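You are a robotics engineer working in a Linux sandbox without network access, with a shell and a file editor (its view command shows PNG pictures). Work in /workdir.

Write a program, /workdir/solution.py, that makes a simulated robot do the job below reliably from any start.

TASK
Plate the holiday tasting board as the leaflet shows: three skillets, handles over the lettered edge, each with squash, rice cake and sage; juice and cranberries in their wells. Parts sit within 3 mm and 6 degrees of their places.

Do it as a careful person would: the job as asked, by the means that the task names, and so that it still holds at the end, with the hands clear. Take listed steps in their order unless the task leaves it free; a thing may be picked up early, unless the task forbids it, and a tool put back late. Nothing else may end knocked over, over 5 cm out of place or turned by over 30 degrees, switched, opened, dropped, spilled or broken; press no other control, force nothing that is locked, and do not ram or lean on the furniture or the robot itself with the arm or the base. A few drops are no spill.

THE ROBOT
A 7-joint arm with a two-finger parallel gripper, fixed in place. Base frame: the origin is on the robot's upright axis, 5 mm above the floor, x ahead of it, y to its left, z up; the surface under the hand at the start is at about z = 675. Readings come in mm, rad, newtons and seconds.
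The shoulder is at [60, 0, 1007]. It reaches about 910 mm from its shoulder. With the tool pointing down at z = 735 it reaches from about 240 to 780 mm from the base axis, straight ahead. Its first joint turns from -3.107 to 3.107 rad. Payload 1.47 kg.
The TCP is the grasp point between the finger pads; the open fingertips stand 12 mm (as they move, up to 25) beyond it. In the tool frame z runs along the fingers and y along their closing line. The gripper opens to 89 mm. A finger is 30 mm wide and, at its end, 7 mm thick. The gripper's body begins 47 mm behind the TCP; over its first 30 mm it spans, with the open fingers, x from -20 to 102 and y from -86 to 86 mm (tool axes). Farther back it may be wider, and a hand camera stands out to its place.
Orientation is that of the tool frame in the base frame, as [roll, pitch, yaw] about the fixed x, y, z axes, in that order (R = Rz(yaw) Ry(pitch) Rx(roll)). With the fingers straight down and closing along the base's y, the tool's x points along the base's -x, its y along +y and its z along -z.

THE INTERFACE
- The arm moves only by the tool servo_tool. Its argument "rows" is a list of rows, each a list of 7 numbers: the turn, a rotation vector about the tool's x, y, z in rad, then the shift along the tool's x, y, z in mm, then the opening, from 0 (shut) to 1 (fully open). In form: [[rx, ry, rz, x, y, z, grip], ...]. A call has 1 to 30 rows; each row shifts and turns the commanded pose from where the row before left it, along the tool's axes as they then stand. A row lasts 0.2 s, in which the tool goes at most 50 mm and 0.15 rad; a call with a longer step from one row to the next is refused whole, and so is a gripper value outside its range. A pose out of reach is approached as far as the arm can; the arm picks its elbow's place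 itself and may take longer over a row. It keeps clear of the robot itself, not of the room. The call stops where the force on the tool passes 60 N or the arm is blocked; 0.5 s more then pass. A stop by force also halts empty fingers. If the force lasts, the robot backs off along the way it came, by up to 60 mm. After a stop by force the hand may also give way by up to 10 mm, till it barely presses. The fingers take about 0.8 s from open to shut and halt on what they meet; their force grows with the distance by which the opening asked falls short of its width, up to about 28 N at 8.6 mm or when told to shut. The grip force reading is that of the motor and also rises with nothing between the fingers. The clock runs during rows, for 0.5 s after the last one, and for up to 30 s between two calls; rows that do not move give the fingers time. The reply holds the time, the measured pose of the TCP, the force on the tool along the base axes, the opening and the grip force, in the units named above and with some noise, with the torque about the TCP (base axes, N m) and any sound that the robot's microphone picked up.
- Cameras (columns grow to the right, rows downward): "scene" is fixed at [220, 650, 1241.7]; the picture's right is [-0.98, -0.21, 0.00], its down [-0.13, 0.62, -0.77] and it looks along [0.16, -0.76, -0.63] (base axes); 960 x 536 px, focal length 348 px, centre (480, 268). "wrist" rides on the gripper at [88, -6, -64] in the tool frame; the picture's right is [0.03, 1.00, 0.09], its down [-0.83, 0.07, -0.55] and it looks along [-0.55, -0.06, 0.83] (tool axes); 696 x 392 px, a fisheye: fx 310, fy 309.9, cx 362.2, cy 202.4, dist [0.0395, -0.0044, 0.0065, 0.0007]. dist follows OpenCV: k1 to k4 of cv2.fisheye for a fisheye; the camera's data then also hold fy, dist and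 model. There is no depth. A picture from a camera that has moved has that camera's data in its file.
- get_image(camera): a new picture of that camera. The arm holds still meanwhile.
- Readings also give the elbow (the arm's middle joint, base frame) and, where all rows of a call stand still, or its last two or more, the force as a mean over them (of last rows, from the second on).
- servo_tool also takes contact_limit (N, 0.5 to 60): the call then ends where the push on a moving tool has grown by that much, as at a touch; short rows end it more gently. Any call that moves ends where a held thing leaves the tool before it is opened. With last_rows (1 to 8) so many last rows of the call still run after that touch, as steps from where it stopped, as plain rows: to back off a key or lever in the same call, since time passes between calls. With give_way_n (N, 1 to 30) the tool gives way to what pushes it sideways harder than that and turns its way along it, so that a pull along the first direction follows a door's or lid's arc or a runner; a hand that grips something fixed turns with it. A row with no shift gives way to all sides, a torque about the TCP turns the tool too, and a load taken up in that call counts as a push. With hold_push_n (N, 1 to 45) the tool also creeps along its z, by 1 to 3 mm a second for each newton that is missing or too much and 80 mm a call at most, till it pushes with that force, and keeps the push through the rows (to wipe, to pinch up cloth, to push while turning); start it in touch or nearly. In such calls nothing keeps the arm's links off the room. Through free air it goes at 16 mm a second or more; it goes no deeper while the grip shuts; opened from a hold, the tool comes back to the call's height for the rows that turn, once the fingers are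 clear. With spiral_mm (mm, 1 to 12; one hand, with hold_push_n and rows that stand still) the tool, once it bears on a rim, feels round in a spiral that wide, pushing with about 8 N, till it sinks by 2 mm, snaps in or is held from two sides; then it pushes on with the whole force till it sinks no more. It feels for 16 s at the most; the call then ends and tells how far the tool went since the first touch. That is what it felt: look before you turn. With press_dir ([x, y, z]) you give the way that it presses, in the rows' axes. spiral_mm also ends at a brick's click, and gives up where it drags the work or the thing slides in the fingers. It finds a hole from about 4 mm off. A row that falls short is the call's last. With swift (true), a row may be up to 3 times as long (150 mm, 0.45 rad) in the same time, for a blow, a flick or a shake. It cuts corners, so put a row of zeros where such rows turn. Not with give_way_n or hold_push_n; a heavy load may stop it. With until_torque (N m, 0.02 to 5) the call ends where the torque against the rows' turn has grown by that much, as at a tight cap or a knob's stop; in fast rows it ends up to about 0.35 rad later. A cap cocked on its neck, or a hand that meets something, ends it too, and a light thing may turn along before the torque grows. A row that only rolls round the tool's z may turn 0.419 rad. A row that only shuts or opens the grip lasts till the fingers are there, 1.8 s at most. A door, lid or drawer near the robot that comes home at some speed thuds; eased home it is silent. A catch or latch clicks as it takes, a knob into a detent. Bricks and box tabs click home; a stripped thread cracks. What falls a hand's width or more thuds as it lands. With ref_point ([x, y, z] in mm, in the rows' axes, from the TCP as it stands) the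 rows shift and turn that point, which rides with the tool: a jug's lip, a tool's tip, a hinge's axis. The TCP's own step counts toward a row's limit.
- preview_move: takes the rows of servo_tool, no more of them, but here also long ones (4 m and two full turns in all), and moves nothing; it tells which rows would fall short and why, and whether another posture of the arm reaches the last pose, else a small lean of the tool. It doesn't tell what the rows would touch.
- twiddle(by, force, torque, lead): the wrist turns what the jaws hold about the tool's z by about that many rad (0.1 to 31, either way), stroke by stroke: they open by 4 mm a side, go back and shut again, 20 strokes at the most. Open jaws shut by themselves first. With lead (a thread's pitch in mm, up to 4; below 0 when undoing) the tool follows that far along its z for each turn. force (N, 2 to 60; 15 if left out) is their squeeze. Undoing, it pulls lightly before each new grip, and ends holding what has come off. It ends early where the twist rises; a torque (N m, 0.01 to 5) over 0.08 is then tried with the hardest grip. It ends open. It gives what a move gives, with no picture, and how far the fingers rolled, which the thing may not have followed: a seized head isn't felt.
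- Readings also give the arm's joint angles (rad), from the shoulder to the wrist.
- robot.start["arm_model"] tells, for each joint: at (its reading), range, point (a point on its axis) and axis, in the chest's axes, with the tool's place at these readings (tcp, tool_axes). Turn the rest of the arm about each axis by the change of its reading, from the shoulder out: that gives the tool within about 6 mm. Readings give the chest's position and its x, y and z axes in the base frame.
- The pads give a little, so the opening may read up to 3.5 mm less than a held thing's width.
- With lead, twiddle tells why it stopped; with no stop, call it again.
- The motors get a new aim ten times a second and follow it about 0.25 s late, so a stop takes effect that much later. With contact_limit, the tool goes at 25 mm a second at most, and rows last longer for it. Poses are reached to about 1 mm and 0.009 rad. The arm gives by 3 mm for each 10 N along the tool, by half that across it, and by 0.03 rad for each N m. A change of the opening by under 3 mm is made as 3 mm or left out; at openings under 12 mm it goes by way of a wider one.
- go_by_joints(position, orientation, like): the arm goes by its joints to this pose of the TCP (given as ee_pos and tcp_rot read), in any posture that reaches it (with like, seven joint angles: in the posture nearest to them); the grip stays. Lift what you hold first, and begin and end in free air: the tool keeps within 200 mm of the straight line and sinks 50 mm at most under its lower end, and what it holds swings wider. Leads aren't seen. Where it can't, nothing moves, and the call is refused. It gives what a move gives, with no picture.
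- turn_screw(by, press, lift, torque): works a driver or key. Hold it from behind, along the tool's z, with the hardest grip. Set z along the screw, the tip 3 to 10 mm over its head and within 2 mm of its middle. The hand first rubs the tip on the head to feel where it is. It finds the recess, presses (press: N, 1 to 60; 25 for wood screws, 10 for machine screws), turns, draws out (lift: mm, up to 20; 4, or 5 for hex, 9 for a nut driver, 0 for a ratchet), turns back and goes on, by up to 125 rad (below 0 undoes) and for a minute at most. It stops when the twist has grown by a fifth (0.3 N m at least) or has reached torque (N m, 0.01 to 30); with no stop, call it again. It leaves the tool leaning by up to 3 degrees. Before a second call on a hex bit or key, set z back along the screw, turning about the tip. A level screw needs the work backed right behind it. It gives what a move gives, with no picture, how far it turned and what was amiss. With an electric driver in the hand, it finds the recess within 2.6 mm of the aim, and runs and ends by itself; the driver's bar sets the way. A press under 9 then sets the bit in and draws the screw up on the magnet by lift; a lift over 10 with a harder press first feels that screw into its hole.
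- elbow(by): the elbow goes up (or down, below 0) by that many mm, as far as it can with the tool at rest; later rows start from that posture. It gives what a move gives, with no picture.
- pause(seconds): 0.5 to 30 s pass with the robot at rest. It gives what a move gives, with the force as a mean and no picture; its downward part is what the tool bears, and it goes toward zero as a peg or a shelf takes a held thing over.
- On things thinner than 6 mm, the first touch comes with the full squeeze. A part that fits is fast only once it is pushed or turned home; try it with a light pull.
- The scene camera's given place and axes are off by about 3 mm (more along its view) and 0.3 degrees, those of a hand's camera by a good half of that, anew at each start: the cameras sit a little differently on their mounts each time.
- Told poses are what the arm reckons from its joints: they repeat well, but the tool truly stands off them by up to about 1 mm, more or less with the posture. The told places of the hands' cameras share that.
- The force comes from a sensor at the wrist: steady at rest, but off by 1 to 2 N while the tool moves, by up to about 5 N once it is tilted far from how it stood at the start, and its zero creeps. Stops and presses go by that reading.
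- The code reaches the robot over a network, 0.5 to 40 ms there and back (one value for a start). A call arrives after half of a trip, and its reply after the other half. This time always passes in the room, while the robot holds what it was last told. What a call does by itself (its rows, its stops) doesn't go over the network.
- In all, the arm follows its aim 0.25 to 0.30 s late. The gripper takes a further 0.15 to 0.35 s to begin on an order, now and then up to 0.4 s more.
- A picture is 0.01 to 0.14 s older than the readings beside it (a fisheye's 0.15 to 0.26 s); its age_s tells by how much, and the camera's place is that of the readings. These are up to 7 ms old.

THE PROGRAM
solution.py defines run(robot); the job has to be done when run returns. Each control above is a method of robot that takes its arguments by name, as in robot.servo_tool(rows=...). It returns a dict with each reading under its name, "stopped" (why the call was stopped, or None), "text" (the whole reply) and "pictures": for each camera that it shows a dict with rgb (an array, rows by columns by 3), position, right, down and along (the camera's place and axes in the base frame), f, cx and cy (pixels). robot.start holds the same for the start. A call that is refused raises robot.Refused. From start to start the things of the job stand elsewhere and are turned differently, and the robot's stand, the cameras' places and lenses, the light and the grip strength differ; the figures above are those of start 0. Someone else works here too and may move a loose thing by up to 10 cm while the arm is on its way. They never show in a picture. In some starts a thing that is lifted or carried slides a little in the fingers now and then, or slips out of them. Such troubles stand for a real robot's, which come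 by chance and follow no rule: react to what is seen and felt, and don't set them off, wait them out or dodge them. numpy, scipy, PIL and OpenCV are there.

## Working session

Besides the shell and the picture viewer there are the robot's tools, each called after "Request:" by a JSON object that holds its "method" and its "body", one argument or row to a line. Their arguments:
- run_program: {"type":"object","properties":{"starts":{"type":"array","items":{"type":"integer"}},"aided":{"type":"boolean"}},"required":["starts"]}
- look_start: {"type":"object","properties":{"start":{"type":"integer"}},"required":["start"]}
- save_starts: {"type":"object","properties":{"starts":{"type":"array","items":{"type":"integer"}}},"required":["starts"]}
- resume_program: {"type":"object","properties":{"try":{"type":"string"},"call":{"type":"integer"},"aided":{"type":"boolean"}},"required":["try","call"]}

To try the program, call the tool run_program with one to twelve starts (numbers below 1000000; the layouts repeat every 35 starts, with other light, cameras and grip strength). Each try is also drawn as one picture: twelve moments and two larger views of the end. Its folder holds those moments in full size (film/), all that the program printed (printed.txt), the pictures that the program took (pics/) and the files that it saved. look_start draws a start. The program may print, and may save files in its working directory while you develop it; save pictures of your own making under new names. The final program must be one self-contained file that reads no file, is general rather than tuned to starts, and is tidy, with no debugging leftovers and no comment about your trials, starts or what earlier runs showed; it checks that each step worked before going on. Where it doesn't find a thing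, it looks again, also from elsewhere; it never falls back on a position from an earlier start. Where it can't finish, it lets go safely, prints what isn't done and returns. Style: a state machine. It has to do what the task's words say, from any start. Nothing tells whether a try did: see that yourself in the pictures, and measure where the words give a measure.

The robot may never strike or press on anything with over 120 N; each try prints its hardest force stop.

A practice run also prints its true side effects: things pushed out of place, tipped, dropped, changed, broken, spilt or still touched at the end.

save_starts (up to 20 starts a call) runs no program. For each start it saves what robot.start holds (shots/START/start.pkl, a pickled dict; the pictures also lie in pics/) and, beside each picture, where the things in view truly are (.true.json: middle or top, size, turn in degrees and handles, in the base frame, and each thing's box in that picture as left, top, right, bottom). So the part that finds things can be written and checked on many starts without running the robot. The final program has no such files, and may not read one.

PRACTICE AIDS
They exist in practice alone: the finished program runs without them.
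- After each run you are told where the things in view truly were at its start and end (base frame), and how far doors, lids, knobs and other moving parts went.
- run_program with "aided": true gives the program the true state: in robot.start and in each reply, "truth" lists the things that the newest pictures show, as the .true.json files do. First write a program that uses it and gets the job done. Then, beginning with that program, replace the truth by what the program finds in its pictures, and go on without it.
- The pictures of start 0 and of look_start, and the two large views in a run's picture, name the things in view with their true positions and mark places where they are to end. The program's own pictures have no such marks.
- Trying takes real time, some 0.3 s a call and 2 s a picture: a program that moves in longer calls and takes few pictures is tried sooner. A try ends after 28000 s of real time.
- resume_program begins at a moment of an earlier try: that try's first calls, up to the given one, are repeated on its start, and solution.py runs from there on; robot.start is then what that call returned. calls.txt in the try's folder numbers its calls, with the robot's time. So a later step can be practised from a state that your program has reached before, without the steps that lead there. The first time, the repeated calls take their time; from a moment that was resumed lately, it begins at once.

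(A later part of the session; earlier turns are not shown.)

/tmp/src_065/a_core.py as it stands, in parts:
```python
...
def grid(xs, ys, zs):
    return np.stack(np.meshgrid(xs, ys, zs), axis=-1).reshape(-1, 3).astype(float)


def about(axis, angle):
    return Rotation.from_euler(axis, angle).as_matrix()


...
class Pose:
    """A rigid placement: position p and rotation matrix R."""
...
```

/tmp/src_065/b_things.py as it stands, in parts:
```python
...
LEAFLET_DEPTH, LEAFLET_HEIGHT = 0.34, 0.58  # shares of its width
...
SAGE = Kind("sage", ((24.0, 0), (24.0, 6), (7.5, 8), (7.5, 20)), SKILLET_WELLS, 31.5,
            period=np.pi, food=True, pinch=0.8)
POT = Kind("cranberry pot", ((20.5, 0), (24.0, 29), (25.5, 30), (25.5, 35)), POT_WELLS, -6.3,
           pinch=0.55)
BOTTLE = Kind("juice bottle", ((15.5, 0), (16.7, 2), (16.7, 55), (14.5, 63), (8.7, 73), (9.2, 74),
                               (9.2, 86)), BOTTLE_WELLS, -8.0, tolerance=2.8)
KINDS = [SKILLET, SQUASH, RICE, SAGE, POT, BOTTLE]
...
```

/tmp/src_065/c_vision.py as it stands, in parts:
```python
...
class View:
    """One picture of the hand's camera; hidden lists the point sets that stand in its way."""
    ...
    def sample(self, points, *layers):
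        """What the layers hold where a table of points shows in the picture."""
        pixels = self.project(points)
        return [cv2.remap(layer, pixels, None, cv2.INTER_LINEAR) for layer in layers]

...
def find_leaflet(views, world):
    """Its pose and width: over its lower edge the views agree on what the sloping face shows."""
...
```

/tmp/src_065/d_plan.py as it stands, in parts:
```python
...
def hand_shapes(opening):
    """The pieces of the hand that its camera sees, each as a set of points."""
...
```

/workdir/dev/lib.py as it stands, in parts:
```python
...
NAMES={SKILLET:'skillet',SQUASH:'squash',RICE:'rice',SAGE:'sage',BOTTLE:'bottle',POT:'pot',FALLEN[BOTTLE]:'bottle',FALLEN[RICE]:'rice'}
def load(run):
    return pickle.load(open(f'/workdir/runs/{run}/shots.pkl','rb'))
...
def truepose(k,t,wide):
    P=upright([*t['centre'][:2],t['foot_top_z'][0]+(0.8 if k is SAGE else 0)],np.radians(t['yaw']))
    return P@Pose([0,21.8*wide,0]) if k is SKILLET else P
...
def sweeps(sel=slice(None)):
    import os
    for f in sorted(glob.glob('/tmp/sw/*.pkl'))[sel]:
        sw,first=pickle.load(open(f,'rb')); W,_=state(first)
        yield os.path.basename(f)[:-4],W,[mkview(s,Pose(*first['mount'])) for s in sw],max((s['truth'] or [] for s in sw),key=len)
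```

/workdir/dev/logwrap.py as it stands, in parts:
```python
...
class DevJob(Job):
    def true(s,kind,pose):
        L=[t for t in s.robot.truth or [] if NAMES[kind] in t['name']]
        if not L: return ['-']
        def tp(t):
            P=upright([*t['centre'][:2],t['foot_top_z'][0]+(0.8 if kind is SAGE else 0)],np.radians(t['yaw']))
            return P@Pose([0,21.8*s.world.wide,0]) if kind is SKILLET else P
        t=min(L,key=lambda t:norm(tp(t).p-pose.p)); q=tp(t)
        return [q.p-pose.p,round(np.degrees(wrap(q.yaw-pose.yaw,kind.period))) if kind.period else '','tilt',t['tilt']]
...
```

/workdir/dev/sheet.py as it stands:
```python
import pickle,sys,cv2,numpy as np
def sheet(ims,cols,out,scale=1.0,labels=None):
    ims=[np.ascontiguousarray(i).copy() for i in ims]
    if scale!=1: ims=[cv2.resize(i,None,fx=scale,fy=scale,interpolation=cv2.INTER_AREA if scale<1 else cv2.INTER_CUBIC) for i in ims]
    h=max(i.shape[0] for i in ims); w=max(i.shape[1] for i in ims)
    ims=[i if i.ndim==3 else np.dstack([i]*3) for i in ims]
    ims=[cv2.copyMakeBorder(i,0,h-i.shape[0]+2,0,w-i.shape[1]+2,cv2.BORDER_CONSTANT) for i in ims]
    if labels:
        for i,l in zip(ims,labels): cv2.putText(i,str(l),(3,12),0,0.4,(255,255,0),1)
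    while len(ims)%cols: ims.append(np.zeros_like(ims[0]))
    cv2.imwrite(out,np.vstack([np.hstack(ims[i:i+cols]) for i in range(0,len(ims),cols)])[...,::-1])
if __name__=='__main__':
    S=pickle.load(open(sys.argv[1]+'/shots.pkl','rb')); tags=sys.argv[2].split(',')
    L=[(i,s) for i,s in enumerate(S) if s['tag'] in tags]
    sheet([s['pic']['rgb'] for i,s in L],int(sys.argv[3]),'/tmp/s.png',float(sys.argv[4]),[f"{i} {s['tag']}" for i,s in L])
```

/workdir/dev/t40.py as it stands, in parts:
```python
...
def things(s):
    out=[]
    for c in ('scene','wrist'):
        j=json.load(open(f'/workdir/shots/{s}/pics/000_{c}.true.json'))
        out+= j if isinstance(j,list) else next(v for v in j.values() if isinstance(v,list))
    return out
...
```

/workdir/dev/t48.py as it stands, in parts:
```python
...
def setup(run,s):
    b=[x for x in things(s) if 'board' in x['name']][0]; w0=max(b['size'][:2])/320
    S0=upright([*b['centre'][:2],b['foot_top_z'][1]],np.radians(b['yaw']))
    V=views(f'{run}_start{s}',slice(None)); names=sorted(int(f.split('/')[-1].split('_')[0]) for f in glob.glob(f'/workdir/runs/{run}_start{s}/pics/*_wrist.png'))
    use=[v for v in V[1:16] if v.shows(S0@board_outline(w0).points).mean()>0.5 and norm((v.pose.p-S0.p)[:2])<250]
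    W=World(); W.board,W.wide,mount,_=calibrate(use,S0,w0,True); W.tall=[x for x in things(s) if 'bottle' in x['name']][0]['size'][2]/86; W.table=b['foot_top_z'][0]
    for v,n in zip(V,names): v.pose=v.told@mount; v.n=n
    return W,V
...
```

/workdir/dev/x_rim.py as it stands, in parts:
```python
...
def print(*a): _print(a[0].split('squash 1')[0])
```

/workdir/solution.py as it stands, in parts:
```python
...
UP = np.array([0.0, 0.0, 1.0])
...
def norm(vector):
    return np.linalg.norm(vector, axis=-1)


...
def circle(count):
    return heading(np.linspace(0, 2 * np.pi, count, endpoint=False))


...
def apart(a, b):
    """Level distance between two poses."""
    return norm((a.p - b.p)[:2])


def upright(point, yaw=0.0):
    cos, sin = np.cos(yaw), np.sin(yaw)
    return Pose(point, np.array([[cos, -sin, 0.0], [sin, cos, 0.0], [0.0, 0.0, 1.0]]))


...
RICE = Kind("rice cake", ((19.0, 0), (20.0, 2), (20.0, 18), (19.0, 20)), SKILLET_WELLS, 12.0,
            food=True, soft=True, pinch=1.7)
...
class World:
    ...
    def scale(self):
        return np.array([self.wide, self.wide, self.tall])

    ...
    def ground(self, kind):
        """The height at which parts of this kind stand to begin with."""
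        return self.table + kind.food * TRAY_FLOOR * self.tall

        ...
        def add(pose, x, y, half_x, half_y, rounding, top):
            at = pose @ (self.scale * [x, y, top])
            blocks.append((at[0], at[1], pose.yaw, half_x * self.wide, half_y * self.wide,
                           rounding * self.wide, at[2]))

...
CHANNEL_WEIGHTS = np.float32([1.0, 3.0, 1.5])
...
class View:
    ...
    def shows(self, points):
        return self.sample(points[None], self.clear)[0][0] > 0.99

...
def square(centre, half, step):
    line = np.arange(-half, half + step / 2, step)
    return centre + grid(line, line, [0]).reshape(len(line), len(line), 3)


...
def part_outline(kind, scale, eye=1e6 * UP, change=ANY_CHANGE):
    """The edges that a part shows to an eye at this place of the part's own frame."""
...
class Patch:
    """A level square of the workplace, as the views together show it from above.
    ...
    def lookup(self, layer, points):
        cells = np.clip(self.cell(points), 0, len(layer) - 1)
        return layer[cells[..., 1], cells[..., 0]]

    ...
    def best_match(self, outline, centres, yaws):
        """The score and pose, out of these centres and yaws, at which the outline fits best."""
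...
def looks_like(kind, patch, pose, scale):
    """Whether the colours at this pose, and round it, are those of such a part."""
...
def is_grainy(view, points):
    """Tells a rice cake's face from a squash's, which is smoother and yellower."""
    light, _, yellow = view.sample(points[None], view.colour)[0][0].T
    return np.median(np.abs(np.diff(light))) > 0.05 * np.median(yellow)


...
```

```bash
cd /workdir/dev && cat > t60.py <<'E'
from t48 import *
W,V=setup('065',313)
T=[x for x in things(313) if 'rice' in x['name']]
seen=set(); R=[]
for t in T:
    k=tuple(np.round(t['centre']))
    if k not in seen: seen.add(k); R.append(t)
print([ (t['centre'],t['foot_top_z']) for t in R], W.wide,W.tall,W.ground(RICE))
def cols(kind,patch,pose,scale):
    colours=lambda points: patch.lookup(patch.colour, pose @ (scale[0] * points))
    inside = np.vstack([share * kind.profile[-1][0] * circle(16) for share in (0.4, 0.6, 0.8)])
    colour = np.median(colours(inside), axis=0)
    contrast = colour - colours((kind.radius + 7) * circle(32))
    return colour, np.median(norm(contrast * CHANNEL_WEIGHTS)), np.median(contrast,0)
o=part_outline(RICE,W.scale); face=o.points[:,2].mean()
print([v.n for v in V[:60]])
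for t in R:
    P=upright([*t['centre'][:2],W.ground(RICE)],0); print(P.p)
    for name,vs in [('sweep',V[1:8])]+[(v.n,[v]) for v in V[1:110] if v.shows(P@o.points).all() and apart(v.pose,P)<200][:8]:
        patch=Patch(vs,P.p+face*UP,60,2.0); sc,p=patch.best_match(o,square(P.p,4,2).reshape(-1,3),[0])
        pts=P@(o.points*[.7,.7,1])
        print('  ',name,'%.2f'%sc,looks_like(RICE,patch,p,W.scale),cols(RICE,patch,p,W.scale),[bool(is_grainy(v,pts)) for v in vs if v.shows(pts).mean()>.5])
E
python3 t60.py
```

```text
[([413.0, 511.0, 708.0], [699.0, 718.0]), ([521.0, 512.0, 708.0], [699.0, 718.0]), ([589.0, 515.0, 708.0], [699.0, 718.0])] 0.9700698026161748 0.9418604651162791 698.1081395348838
[0, 6, 9, 12, 16, 19, 22, 26, 29, 32, 36, 41, 45, 48, 51, 55, 59, 62, 66, 81, 88, 92, 95, 98, 102, 105, 108, 112, 115, 118, 121, 125, 128, 131, 134, 138, 141, 144, 149, 152, 155, 159, 162, 165, 168, 172, 175, 178, 181, 184, 188, 191, 194, 197, 200, 204, 207, 210, 213, 217]
[413.   511.   698.11]
   sweep 0.00 False (array([0., 0., 0.], dtype=float32), np.float32(0.0), array([0., 0., 0.], dtype=float32)) []
   48 0.93 False (array([4.88, 0.4 , 0.27], dtype=float32), np.float32(0.83917445), array([-0.48,  0.19,  0.25], dtype=float32)) [True]
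   55 0.81 False (array([4.98, 0.42, 0.29], dtype=float32), np.float32(0.7344559), array([-0.14,  0.2 ,  0.25], dtype=float32)) [True]
   105 0.80 False (array([4.94, 0.41, 0.29], dtype=float32), np.float32(0.71727264), array([-0.17,  0.2 ,  0.25], dtype=float32)) [True]
   108 0.69 False (array([4.93, 0.41, 0.28], dtype=float32), np.float32(0.8502686), array([-0.39,  0.24,  0.25], dtype=float32)) [True]
   191 0.79 False (array([4.92, 0.41, 0.29], dtype=float32), np.float32(0.7297503), array([-0.16,  0.2 ,  0.25], dtype=float32)) [True]
   197 0.94 False (array([4.79, 0.4 , 0.27], dtype=float32), np.float32(0.86360705), array([-0.52,  0.2 ,  0.24], dtype=float32)) [True]
   374 0.83 False (array([4.85, 0.42, 0.28], dtype=float32), np.float32(0.8269422), array([-0.15,  0.21,  0.25], dtype=float32)) [True]
   378 0.84 False (array([4.78, 0.42, 0.29], dtype=float32), np.float32(0.8807798), array([-0.35,  0.21,  0.25], dtype=float32)) [True]
[521.   512.   698.11]
   sweep 0.00 False (array([0., 0., 0.], dtype=float32), np.float32(0.0), array([0., 0., 0.], dtype=float32)) []
   48 0.83 False (array([4.91, 0.41, 0.29], dtype=float32), np.float32(0.80899525), array([-0.35,  0.21,  0.25], dtype=float32)) [True]
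   108 0.84 False (array([4.99, 0.4 , 0.28], dtype=float32), np.float32(0.7404806), array([-0.27,  0.2 ,  0.24], dtype=float32)) [True]
   197 0.81 False (array([4.87, 0.41, 0.29], dtype=float32), np.float32(0.8064469), array([-0.35,  0.21,  0.25], dtype=float32)) [True]
   400 0.85 False (array([5.  , 0.41, 0.28], dtype=float32), np.float32(0.7798513), array([-0.27,  0.2 ,  0.25], dtype=float32)) [True]
   404 0.81 False (array([4.39, 0.43, 0.29], dtype=float32), np.float32(1.1600256), array([-0.89,  0.21,  0.25], dtype=float32)) [True]
   422 0.86 False (array([4.8 , 0.42, 0.28], dtype=float32), np.float32(0.80943316), array([-0.3 ,  0.21,  0.25], dtype=float32)) [True]
[589.   515.   698.11]
   sweep 0.45 False (array([4.75, 0.38, 0.27], dtype=float32), np.float32(0.77714664), array([0.74, 0.15, 0.21], dtype=float32)) [True]
   108 0.81 False (array([5.  , 0.41, 0.29], dtype=float32), np.float32(0.7348337), array([-0.2 ,  0.2 ,  0.26], dtype=float32)) [True]
   422 0.90 False (array([4.87, 0.41, 0.28], dtype=float32), np.float32(0.7871241), array([-0.32,  0.21,  0.25], dtype=float32)) [True]
   426 0.80 False (array([4.14, 0.43, 0.28], dtype=float32), np.float32(1.1957257), array([-0.93,  0.21,  0.25], dtype=float32)) [True]
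```

```bash
cd /workdir/dev && cat t33.py; ls ../shots | wc -l; ls /tmp/sw 2>/dev/null | wc -l; for d in ../runs/*; do n=$(ls $d/pics 2>/dev/null| wc -l); [ $n -gt 10 ] && echo -n "$(basename $d) "; done; df -h /workdir | tail -1; nproc
```

```text
from lib import *
import os,json
def feats(kind,views,pose,scale):
    face=part_outline(kind,scale).points[:,2].mean(); patch=Patch(views,pose.p+face*UP,70,2.0)
    col=lambda pts:patch.lookup(patch.colour,pose@(scale[0]*pts))
    if not patch.lookup(patch.seen,pose@(scale[0]*(kind.radius+7)*circle(16))).all(): return None
    inside=np.vstack([r*circle(4) for r in (10,12,14,16)]) if kind is SAGE else np.vstack([s*kind.profile[-1][0]*circle(16) for s in (.4,.6,.8)])
    c=np.median(col(inside),0); con=c-col((kind.radius+7)*circle(32))
    k={SKILLET:np.percentile(con[:,0],35),SQUASH:np.median(con@[0,1,1]),RICE:np.median(norm(con*CHANNEL_WEIGHTS)),SAGE:np.median(con@[0,-2,1]),BOTTLE:np.median(con[:,1])}[kind]
    return c[1],c[2],k,looks_like(kind,patch,pose,scale)
R={k:[] for k in KINDS if k is not POT}
for d in glob.glob('/workdir/shots/*'):
    n=int(os.path.basename(d)); s=pickle.load(open(d+'/start.pkl','rb')); T=json.load(open(d+'/pics/000_scene.true.json')); T=T if isinstance(T,list) else T['things']
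    tool=Pose(s['ee_pos'],about('xyz',s['tcp_rot'])); v=View(s['pictures']['wrist'],Pose(),[tool@h for h in hand_shapes(89.)])
    b=[t for t in T if 'board' in t['name']][0]; wide=max(b['size'][:2])/320; tall=[t for t in T if 'bottle' in t['name']][0]['size'][2]/86; sc=np.array([wide,wide,tall])
    for k in R:
        for t in T:
            if NAMES[k] in t['name']:
                q=truepose(k,t,wide)
                if apart(q,v.pose)<0.9*(v.pose.p[2]-q.p[2]-k.height):
                    f=feats(k,[v],q,sc)
                    if f: R[k].append((n,*f))
for k in R:
    A=np.array(R[k],float); print(k.name,len(A),'red',np.percentile(A[:,1],[0,2,98,100]),'yel',np.percentile(A[:,2],[0,2,98,100]),'con',np.percentile(A[:,3],[0,2,98,100])); print('   fails',[(int(a[0]),*a[1:4].round(2).tolist()) for a in A if not a[4]])
146
25
059_start302 060_start302 061_start302 062_start302 063_start13 063_start18 063_start295 063_start302 063_start308 063_start309 064_start18 064_start302 064_start309 065_start310 065_start311 065_start312 065_start313 065_start314 065_start315 065_start316 065_start317 065_start318 065_start319 /dev/vda        252G  4.0G   78G   5% /
2
```

```bash
cd /workdir/dev && cat > t61.py <<'E'
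from lib import *
import os,json
def feats(kind,views,pose,scale):
    face=part_outline(kind,scale).points[:,2].mean(); patch=Patch(views,pose.p+face*UP,70,2.0)
    col=lambda pts:patch.lookup(patch.colour,pose@(scale[0]*pts))
    if not patch.lookup(patch.seen,pose@(scale[0]*(kind.radius+7)*circle(16))).all(): return None
    inside=np.vstack([r*circle(4) for r in (10,12,14,16)]) if kind is SAGE else np.vstack([s*kind.profile[-1][0]*circle(16) for s in (.4,.6,.8)])
    c=np.median(col(inside),0); return c,np.median(col((kind.radius+7)*circle(32)),0)
R={}
for d in glob.glob('/workdir/shots/*'):
    n=int(os.path.basename(d))
    try: s=pickle.load(open(d+'/start.pkl','rb')); T=json.load(open(d+'/pics/000_scene.true.json'))
    except Exception as e: continue
    T=T if isinstance(T,list) else T['things']
    tool=Pose(s['ee_pos'],about('xyz',s['tcp_rot'])); v=View(s['pictures']['wrist'],Pose(),[tool@h for h in hand_shapes(89.)])
    b=[t for t in T if 'board' in t['name']][0]; wide=max(b['size'][:2])/320; tall=[t for t in T if 'bottle' in t['name']][0]['size'][2]/86; sc=np.array([wide,wide,tall])
    B=upright([*b['centre'][:2],b['foot_top_z'][1]],np.radians(b['yaw'])); P=B@(wide*grid(np.arange(-150,151,6),np.arange(-80,81,6),[0])); P=P[v.shows(P)]
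    r=R[n]={}
    if len(P)>200: r['board']=np.median(v.sample(P[None],v.colour)[0][0],0)
    rgb=s['pictures']['wrist']['rgb']; h=np.log(rgb[365:390,230:330].reshape(-1,3).mean(0)); r['hand']=np.array([h.mean(),h[0]-h[1],h[1]-h[2]])
    tray=[]
    for k in KINDS:
        if k is POT: continue
        L=[]
        for t in T:
            if NAMES[k] in t['name']:
                q=truepose(k,t,wide)
                if apart(q,v.pose)<(0.9 if k in (BOTTLE,SAGE) else 1.3)*(v.pose.p[2]-q.p[2]-k.height):
                    f=feats(k,[v],q,sc)
                    if f: L.append(f[0]); tray+=[f[1]]*k.food
        if L: r[NAMES[k]]=np.median(L,0)
    if tray: r['tray']=np.median(tray,0)
pickle.dump(R,open('/tmp/cols.pkl','wb')); print(len(R))
for k in ['board','hand','tray','skillet','squash','rice','sage','bottle']:
    A=np.array([r[k] for r in R.values() if k in r]); print(k,len(A),'mean',A.mean(0),'sd',A.std(0),'min',A.min(0),'max',A.max(0))
    for ref in ('board','hand','tray'):
        if ref!=k:
            D=np.array([r[k]-r[ref] for r in R.values() if k in r and ref in r]); print('      -',ref,len(D),D.mean(0),'sd',D.std(0))
print(R[313])
E
python3 t61.py
```

```text
146
board 146 mean [4.54 0.37 0.39] sd [0.18 0.07 0.12] min [3.97 0.17 0.15] max [5.22 0.61 0.71]
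      - hand 146 [-0.27  0.24  0.24] sd [0.2  0.05 0.12]
      - tray 117 [-0.31  0.29  0.3 ] sd [0.18 0.04 0.09]
hand 146 mean [4.81 0.12 0.15] sd [0.25 0.07 0.09] min [ 4.12 -0.04 -0.03] max [5.31 0.33 0.54]
      - board 146 [ 0.27 -0.24 -0.24] sd [0.2  0.05 0.12]
      - tray 117 [-0.02  0.04  0.07] sd [0.26 0.04 0.06]
tray 117 mean [4.86 0.08 0.08] sd [0.22 0.05 0.05] min [ 4.31 -0.08 -0.07] max [5.57 0.24 0.28]
      - board 117 [ 0.31 -0.29 -0.3 ] sd [0.18 0.04 0.09]
      - hand 117 [ 0.02 -0.04 -0.07] sd [0.26 0.04 0.06]
skillet 93 mean [ 3.8   0.03 -0.  ] sd [0.17 0.05 0.04] min [ 3.19 -0.16 -0.1 ] max [4.29 0.2  0.09]
      - board 93 [-0.72 -0.34 -0.41] sd [0.16 0.05 0.11]
      - hand 93 [-1.   -0.09 -0.15] sd [0.2  0.05 0.09]
      - tray 66 [-0.95 -0.06 -0.09] sd [0.18 0.03 0.03]
squash 117 mean [4.59 0.49 1.15] sd [0.21 0.09 0.41] min [4.1  0.18 0.46] max [5.23 0.7  2.57]
      - board 117 [0.03 0.12 0.77] sd [0.17 0.04 0.31]
      - hand 117 [-0.25  0.36  1.  ] sd [0.26 0.07 0.4 ]
      - tray 117 [-0.27  0.41  1.07] sd [0.23 0.06 0.39]
rice 107 mean [4.83 0.2  0.37] sd [0.19 0.05 0.09] min [4.18 0.02 0.16] max [5.41 0.31 0.64]
      - board 107 [ 0.27 -0.16  0.  ] sd [0.14 0.03 0.05]
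      - hand 107 [-0.02  0.08  0.23] sd [0.21 0.05 0.09]
      - tray 107 [-0.06  0.13  0.3 ] sd [0.21 0.03 0.06]
sage 57 mean [ 4.6  -0.08  0.29] sd [0.22 0.04 0.07] min [ 3.91 -0.17  0.12] max [ 5.37 -0.01  0.43]
      - board 57 [ 0.01 -0.44 -0.1 ] sd [0.17 0.05 0.11]
      - hand 57 [-0.26 -0.19  0.15] sd [0.2  0.03 0.06]
      - tray 57 [-0.41 -0.14  0.22] sd [0.2  0.03 0.05]
bottle 33 mean [ 4.11 -0.44  0.54] sd [0.28 0.1  0.11] min [ 3.68 -0.65  0.31] max [ 4.68 -0.23  0.79]
      - board 33 [-0.4  -0.81  0.11] sd [0.25 0.11 0.16]
      - hand 33 [-0.61 -0.57  0.38] sd [0.26 0.1  0.15]
      - tray 13 [-0.55 -0.53  0.4 ] sd [0.22 0.11 0.09]
{'board': array([4.63, 0.61, 0.25], dtype=float32), 'hand': array([4.47, 0.33, 0.06]), 'skillet': array([3.66, 0.2 , 0.01], dtype=float32), 'bottle': array([ 3.9 , -0.23,  0.78], dtype=float32)}
```

```bash
cd /workdir/dev && cat > t62.py <<'E'
from t48 import *
def paper(views,pose,width):
    face = grid(np.linspace(0.05, 0.7, 40), np.linspace(-0.47, 0.47, 90), [0]) @ [[LEAFLET_DEPTH, 0, LEAFLET_HEIGHT], [0, 1, 0], [0, 0, 0]]
    P=pose@(width*face); C=np.vstack([v.sample(P[None],v.colour)[0][0][v.shows(P)] for v in views])
    return np.median(C[C[:,0]>np.median(C[:,0])],0), np.median(C,0)
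def feats(kind,views,pose,scale):
    face=part_outline(kind,scale).points[:,2].mean(); patch=Patch(views,pose.p+face*UP,70,2.0)
    col=lambda pts:patch.lookup(patch.colour,pose@(scale[0]*pts))
    if not patch.lookup(patch.seen,pose@(scale[0]*(kind.radius+7)*circle(16))).all(): return None
    inside=np.vstack([r*circle(4) for r in (10,12,14,16)]) if kind is SAGE else np.vstack([s*kind.profile[-1][0]*circle(16) for s in (.4,.6,.8)])
    c=np.median(col(inside),0); return c,np.median(col((kind.radius+7)*circle(32)),0)
def cases():
    for n,W,V,T in sweeps(): yield n,W,V,T
    for s in range(310,320):
        W,V=setup('065',s); V=V[1:17]; W.leaflet,W.leaflet_width=find_leaflet(V,W); yield str(s),W,V,things(s)
R={}
for n,W,V,T in cases():
    r=R[n]={}; r['paper'],r['paperall']=paper(V,W.leaflet,W.leaflet_width); tray=[]
    P=W.board@(W.wide*grid(np.arange(-150,151,6),np.arange(-80,81,6),[0])); p=Patch(V,W.board.p,220,3.0); r['board']=np.median(p.lookup(p.colour,P),0)
    for k in KINDS:
        if k is POT: continue
        L=[]
        for t in T:
            if NAMES[k] in t['name'] and (f:=feats(k,V,truepose(k,t,W.wide),W.scale)): L.append(f[0]); tray+=[f[1]]*k.food
        if L: r[NAMES[k]]=np.median(L,0)
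    r['tray']=np.median(tray,0)
pickle.dump(R,open('/tmp/cols2.pkl','wb'))
for k in ['paper','paperall','board','tray','skillet','squash','rice','sage','bottle']:
    A=np.array([r[k] for r in R.values() if k in r]); print(k,len(A),'mean',A.mean(0),'sd',A.std(0),'min',A.min(0),'max',A.max(0))
    for ref in ('paperall','board'):
        if ref!=k:
            D=np.array([r[k]-r[ref] for r in R.values() if k in r and ref in r])[:,1:]; print('      -',ref,D.mean(0),'sd',D.std(0).round(3).tolist(),D.min(0),D.max(0))
print(R['313'])
E
time python3 t62.py
```

```text
paper 35 mean [5.27 0.09 0.11] sd [0.13 0.06 0.05] min [ 5.02 -0.01 -0.  ] max [5.57 0.24 0.25]
      - paperall [-0. -0.] sd [0.003000000026077032, 0.003000000026077032] [-0.02 -0.01] [-0.    0.01]
      - board [-0.25 -0.22] sd [0.03700000047683716, 0.07100000232458115] [-0.37 -0.4 ] [-0.13 -0.08]
paperall 35 mean [5.19 0.1  0.11] sd [0.14 0.06 0.05] min [ 4.9 -0.   0. ] max [5.56 0.25 0.24]
      - board [-0.24 -0.22] sd [0.035999998450279236, 0.07100000232458115] [-0.36 -0.39] [-0.13 -0.07]
board 35 mean [4.54 0.34 0.33] sd [0.16 0.07 0.1 ] min [4.29 0.2  0.14] max [5.   0.55 0.55]
      - paperall [0.24 0.22] sd [0.035999998450279236, 0.07100000232458115] [0.13 0.07] [0.36 0.39]
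tray 35 mean [5.11 0.06 0.05] sd [0.14 0.05 0.04] min [ 4.74 -0.02 -0.05] max [5.44 0.22 0.15]
      - paperall [-0.04 -0.06] sd [0.03099999949336052, 0.017000000923871994] [-0.14 -0.13] [ 0.06 -0.03]
      - board [-0.28 -0.28] sd [0.026000000536441803, 0.07900000363588333] [-0.34 -0.47] [-0.22 -0.12]
skillet 35 mean [3.8  0.05 0.02] sd [0.16 0.05 0.04] min [ 3.54 -0.06 -0.1 ] max [4.29 0.19 0.1 ]
      - paperall [-0.05 -0.09] sd [0.029999999329447746, 0.02199999988079071] [-0.14 -0.18] [ 0.06 -0.06]
      - board [-0.29 -0.31] sd [0.03099999949336052, 0.0860000029206276] [-0.36 -0.53] [-0.23 -0.13]
squash 35 mean [4.69 0.47 0.89] sd [0.19 0.09 0.32] min [4.36 0.28 0.34] max [5.22 0.72 1.7 ]
      - paperall [0.37 0.78] sd [0.05000000074505806, 0.28999999165534973] [0.25 0.28] [0.47 1.54]
      - board [0.13 0.56] sd [0.03099999949336052, 0.23000000417232513] [0.07 0.2 ] [0.2  1.14]
rice 35 mean [4.81 0.21 0.37] sd [0.17 0.06 0.09] min [4.53 0.09 0.19] max [5.28 0.41 0.57]
      - paperall [0.12 0.27] sd [0.03200000151991844, 0.05299999937415123] [0.01 0.13] [0.21 0.38]
      - board [-0.13  0.04] sd [0.013000000268220901, 0.029999999329447746] [-0.16 -0.03] [-0.1  0.1]
sage 35 mean [ 4.59 -0.09  0.31] sd [0.17 0.06 0.06] min [ 4.23 -0.21  0.14] max [5.01 0.07 0.39]
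      - paperall [-0.19  0.2 ] sd [0.03400000184774399, 0.024000000208616257] [-0.3   0.14] [-0.09  0.25]
      - board [-0.43 -0.03] sd [0.03099999949336052, 0.0820000022649765] [-0.5 -0.2] [-0.36  0.13]
bottle 35 mean [ 4.16 -0.44  0.58] sd [0.18 0.07 0.08] min [ 3.84 -0.57  0.36] max [ 4.49 -0.29  0.77]
      - paperall [-0.54  0.47] sd [0.06499999761581421, 0.06599999964237213] [-0.72  0.31] [-0.4   0.62]
      - board [-0.78  0.25] sd [0.06499999761581421, 0.11900000274181366] [-0.92  0.  ] [-0.6   0.51]
{'paper': array([5.31, 0.24, 0.07], dtype=float32), 'paperall': array([5.23, 0.25, 0.07], dtype=float32), 'board': array([4.63, 0.55, 0.18], dtype=float32), 'skillet': array([ 3.75,  0.19, -0.  ], dtype=float32), 'squash': array([4.84, 0.72, 0.65], dtype=float32), 'rice': array([4.88, 0.41, 0.28], dtype=float32), 'sage': array([4.66, 0.07, 0.32], dtype=float32), 'bottle': array([ 4.19, -0.29,  0.69], dtype=float32), 'tray': array([5.  , 0.22, 0.04], dtype=float32)}
real	0m53.616s
user	0m52.317s
sys	0m4.156s
```

```bash
cd /workdir/dev && python3 - <<'E'
import pickle,numpy as np
np.set_printoptions(precision=3,suppress=True)
R=pickle.load(open('/tmp/cols2.pkl','rb'))
for wb,wp in [(0,0),(1,0),(.75,0),(0,1),(.5,.5),(.5,.3)]:
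    print(wb,wp,end=': ')
    for k in ['tray','skillet','squash','rice','sage','bottle']:
        D=np.array([r[k][1]-wb*(r['board'][1]-.34)-wp*(r['paperall'][1]-.1) for r in R.values()]); print(k,'%.3f [%.2f %.2f]'%(D.std(),D.min(),D.max()),end=' ')
    print()
for n,r in R.items():
    d=r['tray']-r['paperall']
    if abs(d[1]+.04)>.05 or abs(d[2]+.06)>.04: print(n,r['paperall'],r['tray'],r['board'])
E
sed -n 380,680p ../src/e_job.py
```

```text
0 0: tray 0.050 [-0.02 0.22] skillet 0.046 [-0.06 0.19] squash 0.086 [0.28 0.72] rice 0.062 [0.09 0.41] sage 0.055 [-0.21 0.07] bottle 0.070 [-0.57 -0.29] 
1 0: tray 0.026 [0.00 0.12] skillet 0.031 [-0.02 0.11] squash 0.031 [0.41 0.54] rice 0.013 [0.18 0.24] sage 0.031 [-0.16 -0.02] bottle 0.065 [-0.58 -0.26] 
0.75 0: tray 0.018 [0.01 0.10] skillet 0.020 [0.01 0.09] squash 0.042 [0.38 0.57] rice 0.017 [0.18 0.25] sage 0.026 [-0.15 -0.04] bottle 0.060 [-0.57 -0.30] 
0 1: tray 0.031 [-0.04 0.16] skillet 0.030 [-0.04 0.16] squash 0.050 [0.35 0.57] rice 0.032 [0.11 0.31] sage 0.034 [-0.20 0.01] bottle 0.065 [-0.62 -0.30] 
0.5 0.5: tray 0.022 [-0.02 0.10] skillet 0.024 [-0.02 0.10] squash 0.037 [0.39 0.56] rice 0.017 [0.16 0.25] sage 0.027 [-0.18 -0.04] bottle 0.062 [-0.60 -0.28] 
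0.5 0.3: tray 0.017 [-0.00 0.09] skillet 0.018 [-0.00 0.09] squash 0.043 [0.38 0.57] rice 0.019 [0.18 0.26] sage 0.025 [-0.16 -0.05] bottle 0.059 [-0.59 -0.30] 
022_start13 [4.977 0.177 0.201] [5.159 0.044 0.148] [4.55  0.308 0.46 ]
022_start18 [4.904 0.172 0.242] [5.177 0.036 0.108] [4.515 0.373 0.512]
022_start2 [5.564 0.008 0.   ] [ 5.39   0.067 -0.03 ] [5.002 0.369 0.211]
                return view
            self.find_board()

    # ---- handling a part

    def grasp(self):
        arm, part, hold, pick = self.arm, self.part, self.plan.hold, self.plan.pick
        arm.set_opening(hold.width + hold.gap)
        self.travel(approach(pick, 32), settle=2)
        if not self.still_there(part):
            raise Setback(f"the {part.kind.name} is not under the fingers")
        part.failed_grasps.append(pick)
        arm.move([pick], step=5, touch=4, settle=1)
        if norm(arm.pose.p - pick.p) > (5.0 if self.world.is_astray(part) else 2.5):
            raise Setback(f"the fingers met something on their way to the {part.kind.name}")
        if hold.advance:
            arm.set_opening(hold.width + 3)
            arm.move([pick @ Pose(hold.advance * UP)], step=1, touch=3, settle=1)
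        miss = Pose((pick.inverse() @ arm.pose.p) * [1, 0, 1])
        hold.tool, self.plan.put = hold.tool @ miss, self.plan.put @ miss
        if part.kind.soft:
            arm.set_opening(hold.width - part.kind.pinch - 0.3 * min(len(part.failed_grasps) - 1, 3))
            arm.await_jaws()
        else:
            arm.grip(hold.width - part.kind.pinch)
        if not (part.kind.soft or arm.gripping) or abs(arm.opening - hold.width) > 6:
            arm.set_opening(max(arm.opening, hold.width) + hold.gap)
            raise Setback(f"the fingers did not get hold of the {part.kind.name}")
        part.held, part.well, part.placed = True, None, False
        width = arm.opening
        self.move_held([approach(pick, 25)], 12)
        if part.kind is SKILLET and not self.stays_level(width):
            self.world.handles_slip |= hold.hinged
            arm.move([pick], step=3, touch=6)
            self.let_go(part.pose.p[2], None)
            raise Setback("the skillet does not stay level in this hold")
        part.failed_grasps.pop()
        return State.CARRY

    def still_there(self, part):
        """A last look from close by, unless a look from above has since overruled one here."""
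        if part.missed_at is not None and apart(part.missed_at, part.pose) < 4:
            return True
        there = self.fit_at(self.picture(), part.pose) > 0.4
        part.missed_at = None if there else part.pose
        return there

    def fit_at(self, view, pose):
        """How well the view shows the part in work at this pose, from 0 to 1."""
        kind = self.part.kind
        seen, share = measure_part(view, kind, self.world.scale, pose, faintest=PLAIN_EDGE)
        return share if apart(seen, pose) < max(4.0, kind.radius / 7) else 0.0

    def has_hold(self):
        """The jaws' force tells it; a soft part that they do not feel is looked for between them."""
        if self.arm.gripping or not self.part.kind.soft:
            return self.arm.gripping
        view, in_hand = self.picture(of_held=True), self.arm.pose @ self.plan.hold.tool.inverse()
        return self.fit_at(view, in_hand) > max(0.45, self.fit_at(view, self.part.pose) - 0.2)

    def hold_as_seen(self):
        view = self.picture(of_held=True)
        return measure_held_skillet(view, self.world.scale, self.arm.pose, self.plan.hold.tool)

    def stays_level(self, width):
        """A rim that sags prises the jaws open; a handle that sags has to be seen.

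        Once the handles are known to slip, they are a last resort, and some sag is put up with.
        """
        if not self.plan.hold.hinged:
            return self.arm.opening < width + 0.9
        tool = self.hold_as_seen()
        return tool is not None and (self.world.handles_slip
                                     or (self.plan.hold.tool @ tool.inverse()).tilt < SLIGHT_SAG)

    def carry(self):
        """Takes the part over its place; a skillet, which can swing down, is watched on the way."""
        arm, part, plan, hold = self.arm, self.part, self.plan, self.plan.hold
        way = route(arm.aim, self.hover_pose(), self.carried_points(), self.world.obstacles(without=part),
                    margin=24.0 if hold.hinged else 14.0)
        watched, tool = hold.hinged and not part.dangles, hold.tool
        if watched:
            tool = self.move_watched(way)
        else:
            self.move_held(way, 18 if part.kind is SKILLET else 30)
        if plan.well is not None and not self.board_just_found:
            self.board_in_doubt = measure_board(self.picture(), self.world, plan.put.p, np.inf) is None
            if self.board_in_doubt:
                raise Setback("the board is not where it was")
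        levelled = plan.put @ hold.tool.inverse() @ tool
        if watched and spare_reach(levelled) > 0:
            plan.put, hold.tool = levelled, tool
            arm.move([self.hover_pose()], step=12)
        return State.SET_DOWN

    def move_watched(self, way):
        """Goes in short legs and rises by as much as the skillet sags; returns the hold as last seen."""
        arm, hold, risen = self.arm, self.plan.hold, 0.0
        for leg in np.array_split(way, (len(way) + 1) // 2):
            self.move_held([pose.shifted(risen * UP) for pose in leg], 20)
            tool = self.hold_as_seen()
            if tool is None or (sag := hold.tool @ tool.inverse()).tilt > MOST_SAG:
                self.part.dangles = self.world.handles_slip = True
                raise Setback("the skillet has swung down in the fingers")
            self.world.handles_slip |= sag.tilt > SLIGHT_SAG
            sunk = -(sag @ part_points(self.world, SKILLET))[:, 2].min()
            if sunk > risen + 5:
                self.move_held([arm.aim.shifted((sunk - risen) * UP)], 12)
                risen = sunk
        return tool

    def hover_pose(self):
        lowest = self.laying_down()[0] if self.part.dangles else self.plan.put
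        return lowest.shifted((28 if self.part.kind is SKILLET else 24) * UP)

    def laying_down(self):
        """The tool's arc that rolls a dangling skillet over its far edge onto its foot."""
        put, tool = self.plan.put, self.plan.hold.tool
        points, edge = part_points(self.world, SKILLET), self.world.scale * [0, 38, 10]
        swings = [swung(tool, angle) for angle in np.radians(np.arange(80, 0, -8))]
        steps = [(edge - swing @ edge) * [1, 1, 0] - (swing @ points)[:, 2].min() * UP for swing in swings]
        return [put.shifted(put.R @ tool.R.T @ step) for step in steps]

    def set_aside(self):
        """Plans a free place for the held part."""
        world, plan = self.world, self.plan
        puts = put_costs(plan.hold, targets(world, self.part, None), world.obstacles(without=self.part))
        plan.well = None
        _, plan.put = min(puts or [(0.0, plan.pick)],
                          key=lambda put: put[0] + 0.15 * abs(wrap(put[1].yaw - self.arm.pose.yaw)))
        return State.CARRY

    def set_down(self):
        part, plan = self.part, self.plan
        if part.dangles:
            self.arm.move(self.laying_down(), step=5, touch=15)
        height = self.lower(plan.put)
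        depth = -part.kind.seat * self.world.tall - plan.hold.drop
        if plan.well is not None and not part.kind.food and height > depth / 2:
            self.feel_for_well(height, depth)
        elif height > (30 if plan.well is None else 8):
            self.board_in_doubt |= plan.well is not None
            raise Setback(f"something is in the way of the {part.kind.name}")
        if plan.hold.rights:
            part.kind, plan.hold.tool = part.kind.standing, self.world.stood_up(part.kind) @ plan.hold.tool
        self.let_go((plan.put @ plan.hold.tool.inverse()).p[2] - plan.hold.drop, plan.well)
        return State.CHOOSE if plan.well is None else State.CHECK

    def let_go(self, height, well):
        arm, part, hold = self.arm, self.part, self.plan.hold
        rested = arm.pose @ hold.tool.inverse()
        arm.set_opening(arm.opening + hold.slack)
        part.pose = upright(rested.p, rested.yaw).at_height(height)
        part.held, part.dangles, part.well = False, False, well
        arm.move([approach(arm.aim, max(30.0, part.kind.height * self.world.tall + 35 - hold.tool.p[2]))],
                 step=12)

    def lower(self, put):
        """Lowers the held part till it touches; returns how far over put the tool then is."""
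        arm, kind, hold = self.arm, self.part.kind, self.plan.hold
        step, touch = (0.8, 1.5) if kind.pinch < 5 else (1.5, 3.0)
        beyond = hold.drop + 10 if self.plan.well is None else 0 if hold.drop else 4
        if arm.move([put.shifted(12 * UP)], step=5, touch=3, settle=1):
            for attempt in range(4):
                if attempt:
                    arm.move([put.at_height(arm.pose.p[2] + 3)], settle=1)
                arm.move([put.shifted(-beyond * UP)], step=step, touch=touch)
                if apart(arm.pose, put) < 0.65:
                    break
        if arm.pose.p[2] - put.p[2] > 4 and not self.has_hold():
            raise Setback(f"the {kind.name} is no longer in the fingers")
        return arm.pose.p[2] - put.p[2]

    def feel_for_well(self, first_height, depth):
        """The part touched early: it bears on the well's rim, or has slid down in the fingers."""
        arm, put = self.arm, self.plan.put

        def feel(offset):
            arm.move([arm.aim.at_height(put.p[2] + 22), put.shifted(offset + 22 * UP)], step=12)
            return self.lower(put.shifted(offset))

        pattern = [*2.2 * circle(4), *spin(np.pi / 4) @ (3.5 * circle(4)), *5.5 * circle(8)]
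        offsets, heights = [0 * UP], [first_height]
        while pattern and len(offsets) < 20:
            dips = np.maximum(max(heights) - np.array(heights) - 0.8, 0)
            deepest = dips @ offsets / max(dips.sum(), 1e-6)
            offsets.append(deepest if norm(deepest - offsets).min() > 0.6 else pattern.pop(0))
            heights.append(feel(offsets[-1]))
            seated = max(0.4 * depth, max(heights) - 0.6 * depth)
            best = np.argmin(heights)
            if heights[best] < seated <= heights[-1]:
                heights[best] = feel(offsets[best])
            if heights[best] < seated:
                return
        self.board_in_doubt = True
        raise Setback(f"the {self.part.kind.name} does not go into its well")

    def check(self):
        """Measures how the part sits; a touch on a skillet's floor tells whether it is right down."""
        world, part = self.world, self.part
        seated = True
        if part.kind is SKILLET:
            floor = world.place(SQUASH, part.well).p
            depth = -SKILLET.seat * world.tall
            seated = abs((self.feel_height(floor, 30) or np.inf) - floor[2]) < 0.4 * depth
        view = self.look_at_well(part, self.arm.pose.yaw)
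        reckoned, self.board_just_found = part.pose, False
        if not self.measure(view, part, 12):
            return State.SEARCH
        if part.kind.food and apart(part.pose, reckoned) < LIMIT:
            world.misses.append(part.pose.p - reckoned.p)
        distance, angle = world.error(part)
        if part.tries < 4:
            part.placed = seated and distance < part.kind.tolerance and angle < ANGLE_TOLERANCE
        else:
            part.placed = seated and distance < LIMIT and angle < ANGLE_LIMIT
        last_skillet = part.kind is SKILLET and all(other.placed for other in world.of_kind(SKILLET))
        return State.REVIEW if last_skillet else State.CHOOSE

    def review(self):
        """Before food goes into the skillets, makes sure that none has disturbed another."""
        return self.look_over(State.CHOOSE)

    def inspect(self):
        """Looks once more at the whole board, since a later step may have disturbed an earlier one."""
        self.inspections += 1
        if self.inspections > 3 or not any(part.placed for part in self.world.parts):
            return State.DONE
        self.find_board()
        return self.look_over(State.DONE)

    def look_over(self, if_all_is_right):
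        """Measures every part that has been placed, and stops at the first fault."""
        world = self.world
        for layers in (STACK, [POT], [BOTTLE]):
            for well in range(len(layers[0].wells)):
                parts = [world.at_well(kind, well) for kind in layers if world.is_filled(kind, well)]
                if not parts:
                    continue
                self.part = parts[-1]
                view = self.look_at_well(parts[0], azimuth(self.part.pose.p))
                if not self.measure(view, self.part, 12):
                    return State.SEARCH
                for part in parts:
                    if part.kind is SKILLET:
                        part.pose = handle_as_seen(view, world.scale, part.pose)
                    pose, share = measure_part(view, part.kind, world.scale, part.pose, stacked=True)
                    if share > 0.55:
                        part.pose = pose
                    distance, angle = world.error(part)
                    part.placed = distance < LIMIT and angle < ANGLE_LIMIT
                if not all(part.placed for part in parts):
                    return State.CHOOSE
        return if_all_is_right

    # ---- when a step fails, and at the end

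    def recover(self, failed):
        arm, part = self.arm, self.part
        self.setbacks += 1 if self.world.parts and failed is not State.FIND_BOARD else MOST_SETBACKS / 4
        lost = self.holding and not self.has_hold()
        if self.holding and not lost and arm.reports_loss:
            self.rise()
            return State.CARRY
        if lost:
            fallen = arm.pose @ self.plan.hold.tool.inverse()
            part.held = part.dangles = False
            part.pose = upright(fallen.p, fallen.yaw).at_height(self.world.ground(part.kind))
            arm.set_opening(self.plan.hold.width + self.plan.hold.slack)
        self.rise()
        if not self.world.parts:
            return State.SURVEY
        if lost or self.holding:
            return State.SEARCH if lost else State.SET_ASIDE
        return State.LOCATE if failed is State.GRASP and self.world.is_astray(part) else State.CHOOSE

    def rise(self):
        lift = self.world.table + (110 if self.holding else 170) - self.arm.aim.p[2]
        self.arm.move([self.arm.aim.shifted(np.clip(lift, 10, 60) * UP)], step=12)

    def finish(self):
        arm, world = self.arm, self.world
        if self.holding:
            arm.move([arm.aim.at_height(world.table)], step=3, touch=3)
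            arm.set_opening(arm.opening + 10)
            self.part.held = False
            self.rise()
        try:
            self.travel(self.rest_pose(azimuth(arm.pose.p)))
        except (Setback, self.robot.Refused) as setback:
            print(f"The hand is not at its rest: {setback}")
        undone = [f"{kind.name} {well + 1}" for kind in KINDS for well in range(len(kind.wells))
                  if not world.is_filled(kind, well)]
        print("Not done: " + ", ".join(undone) if undone else "The board is plated.")


def run(robot):
    Job(robot).run()
```

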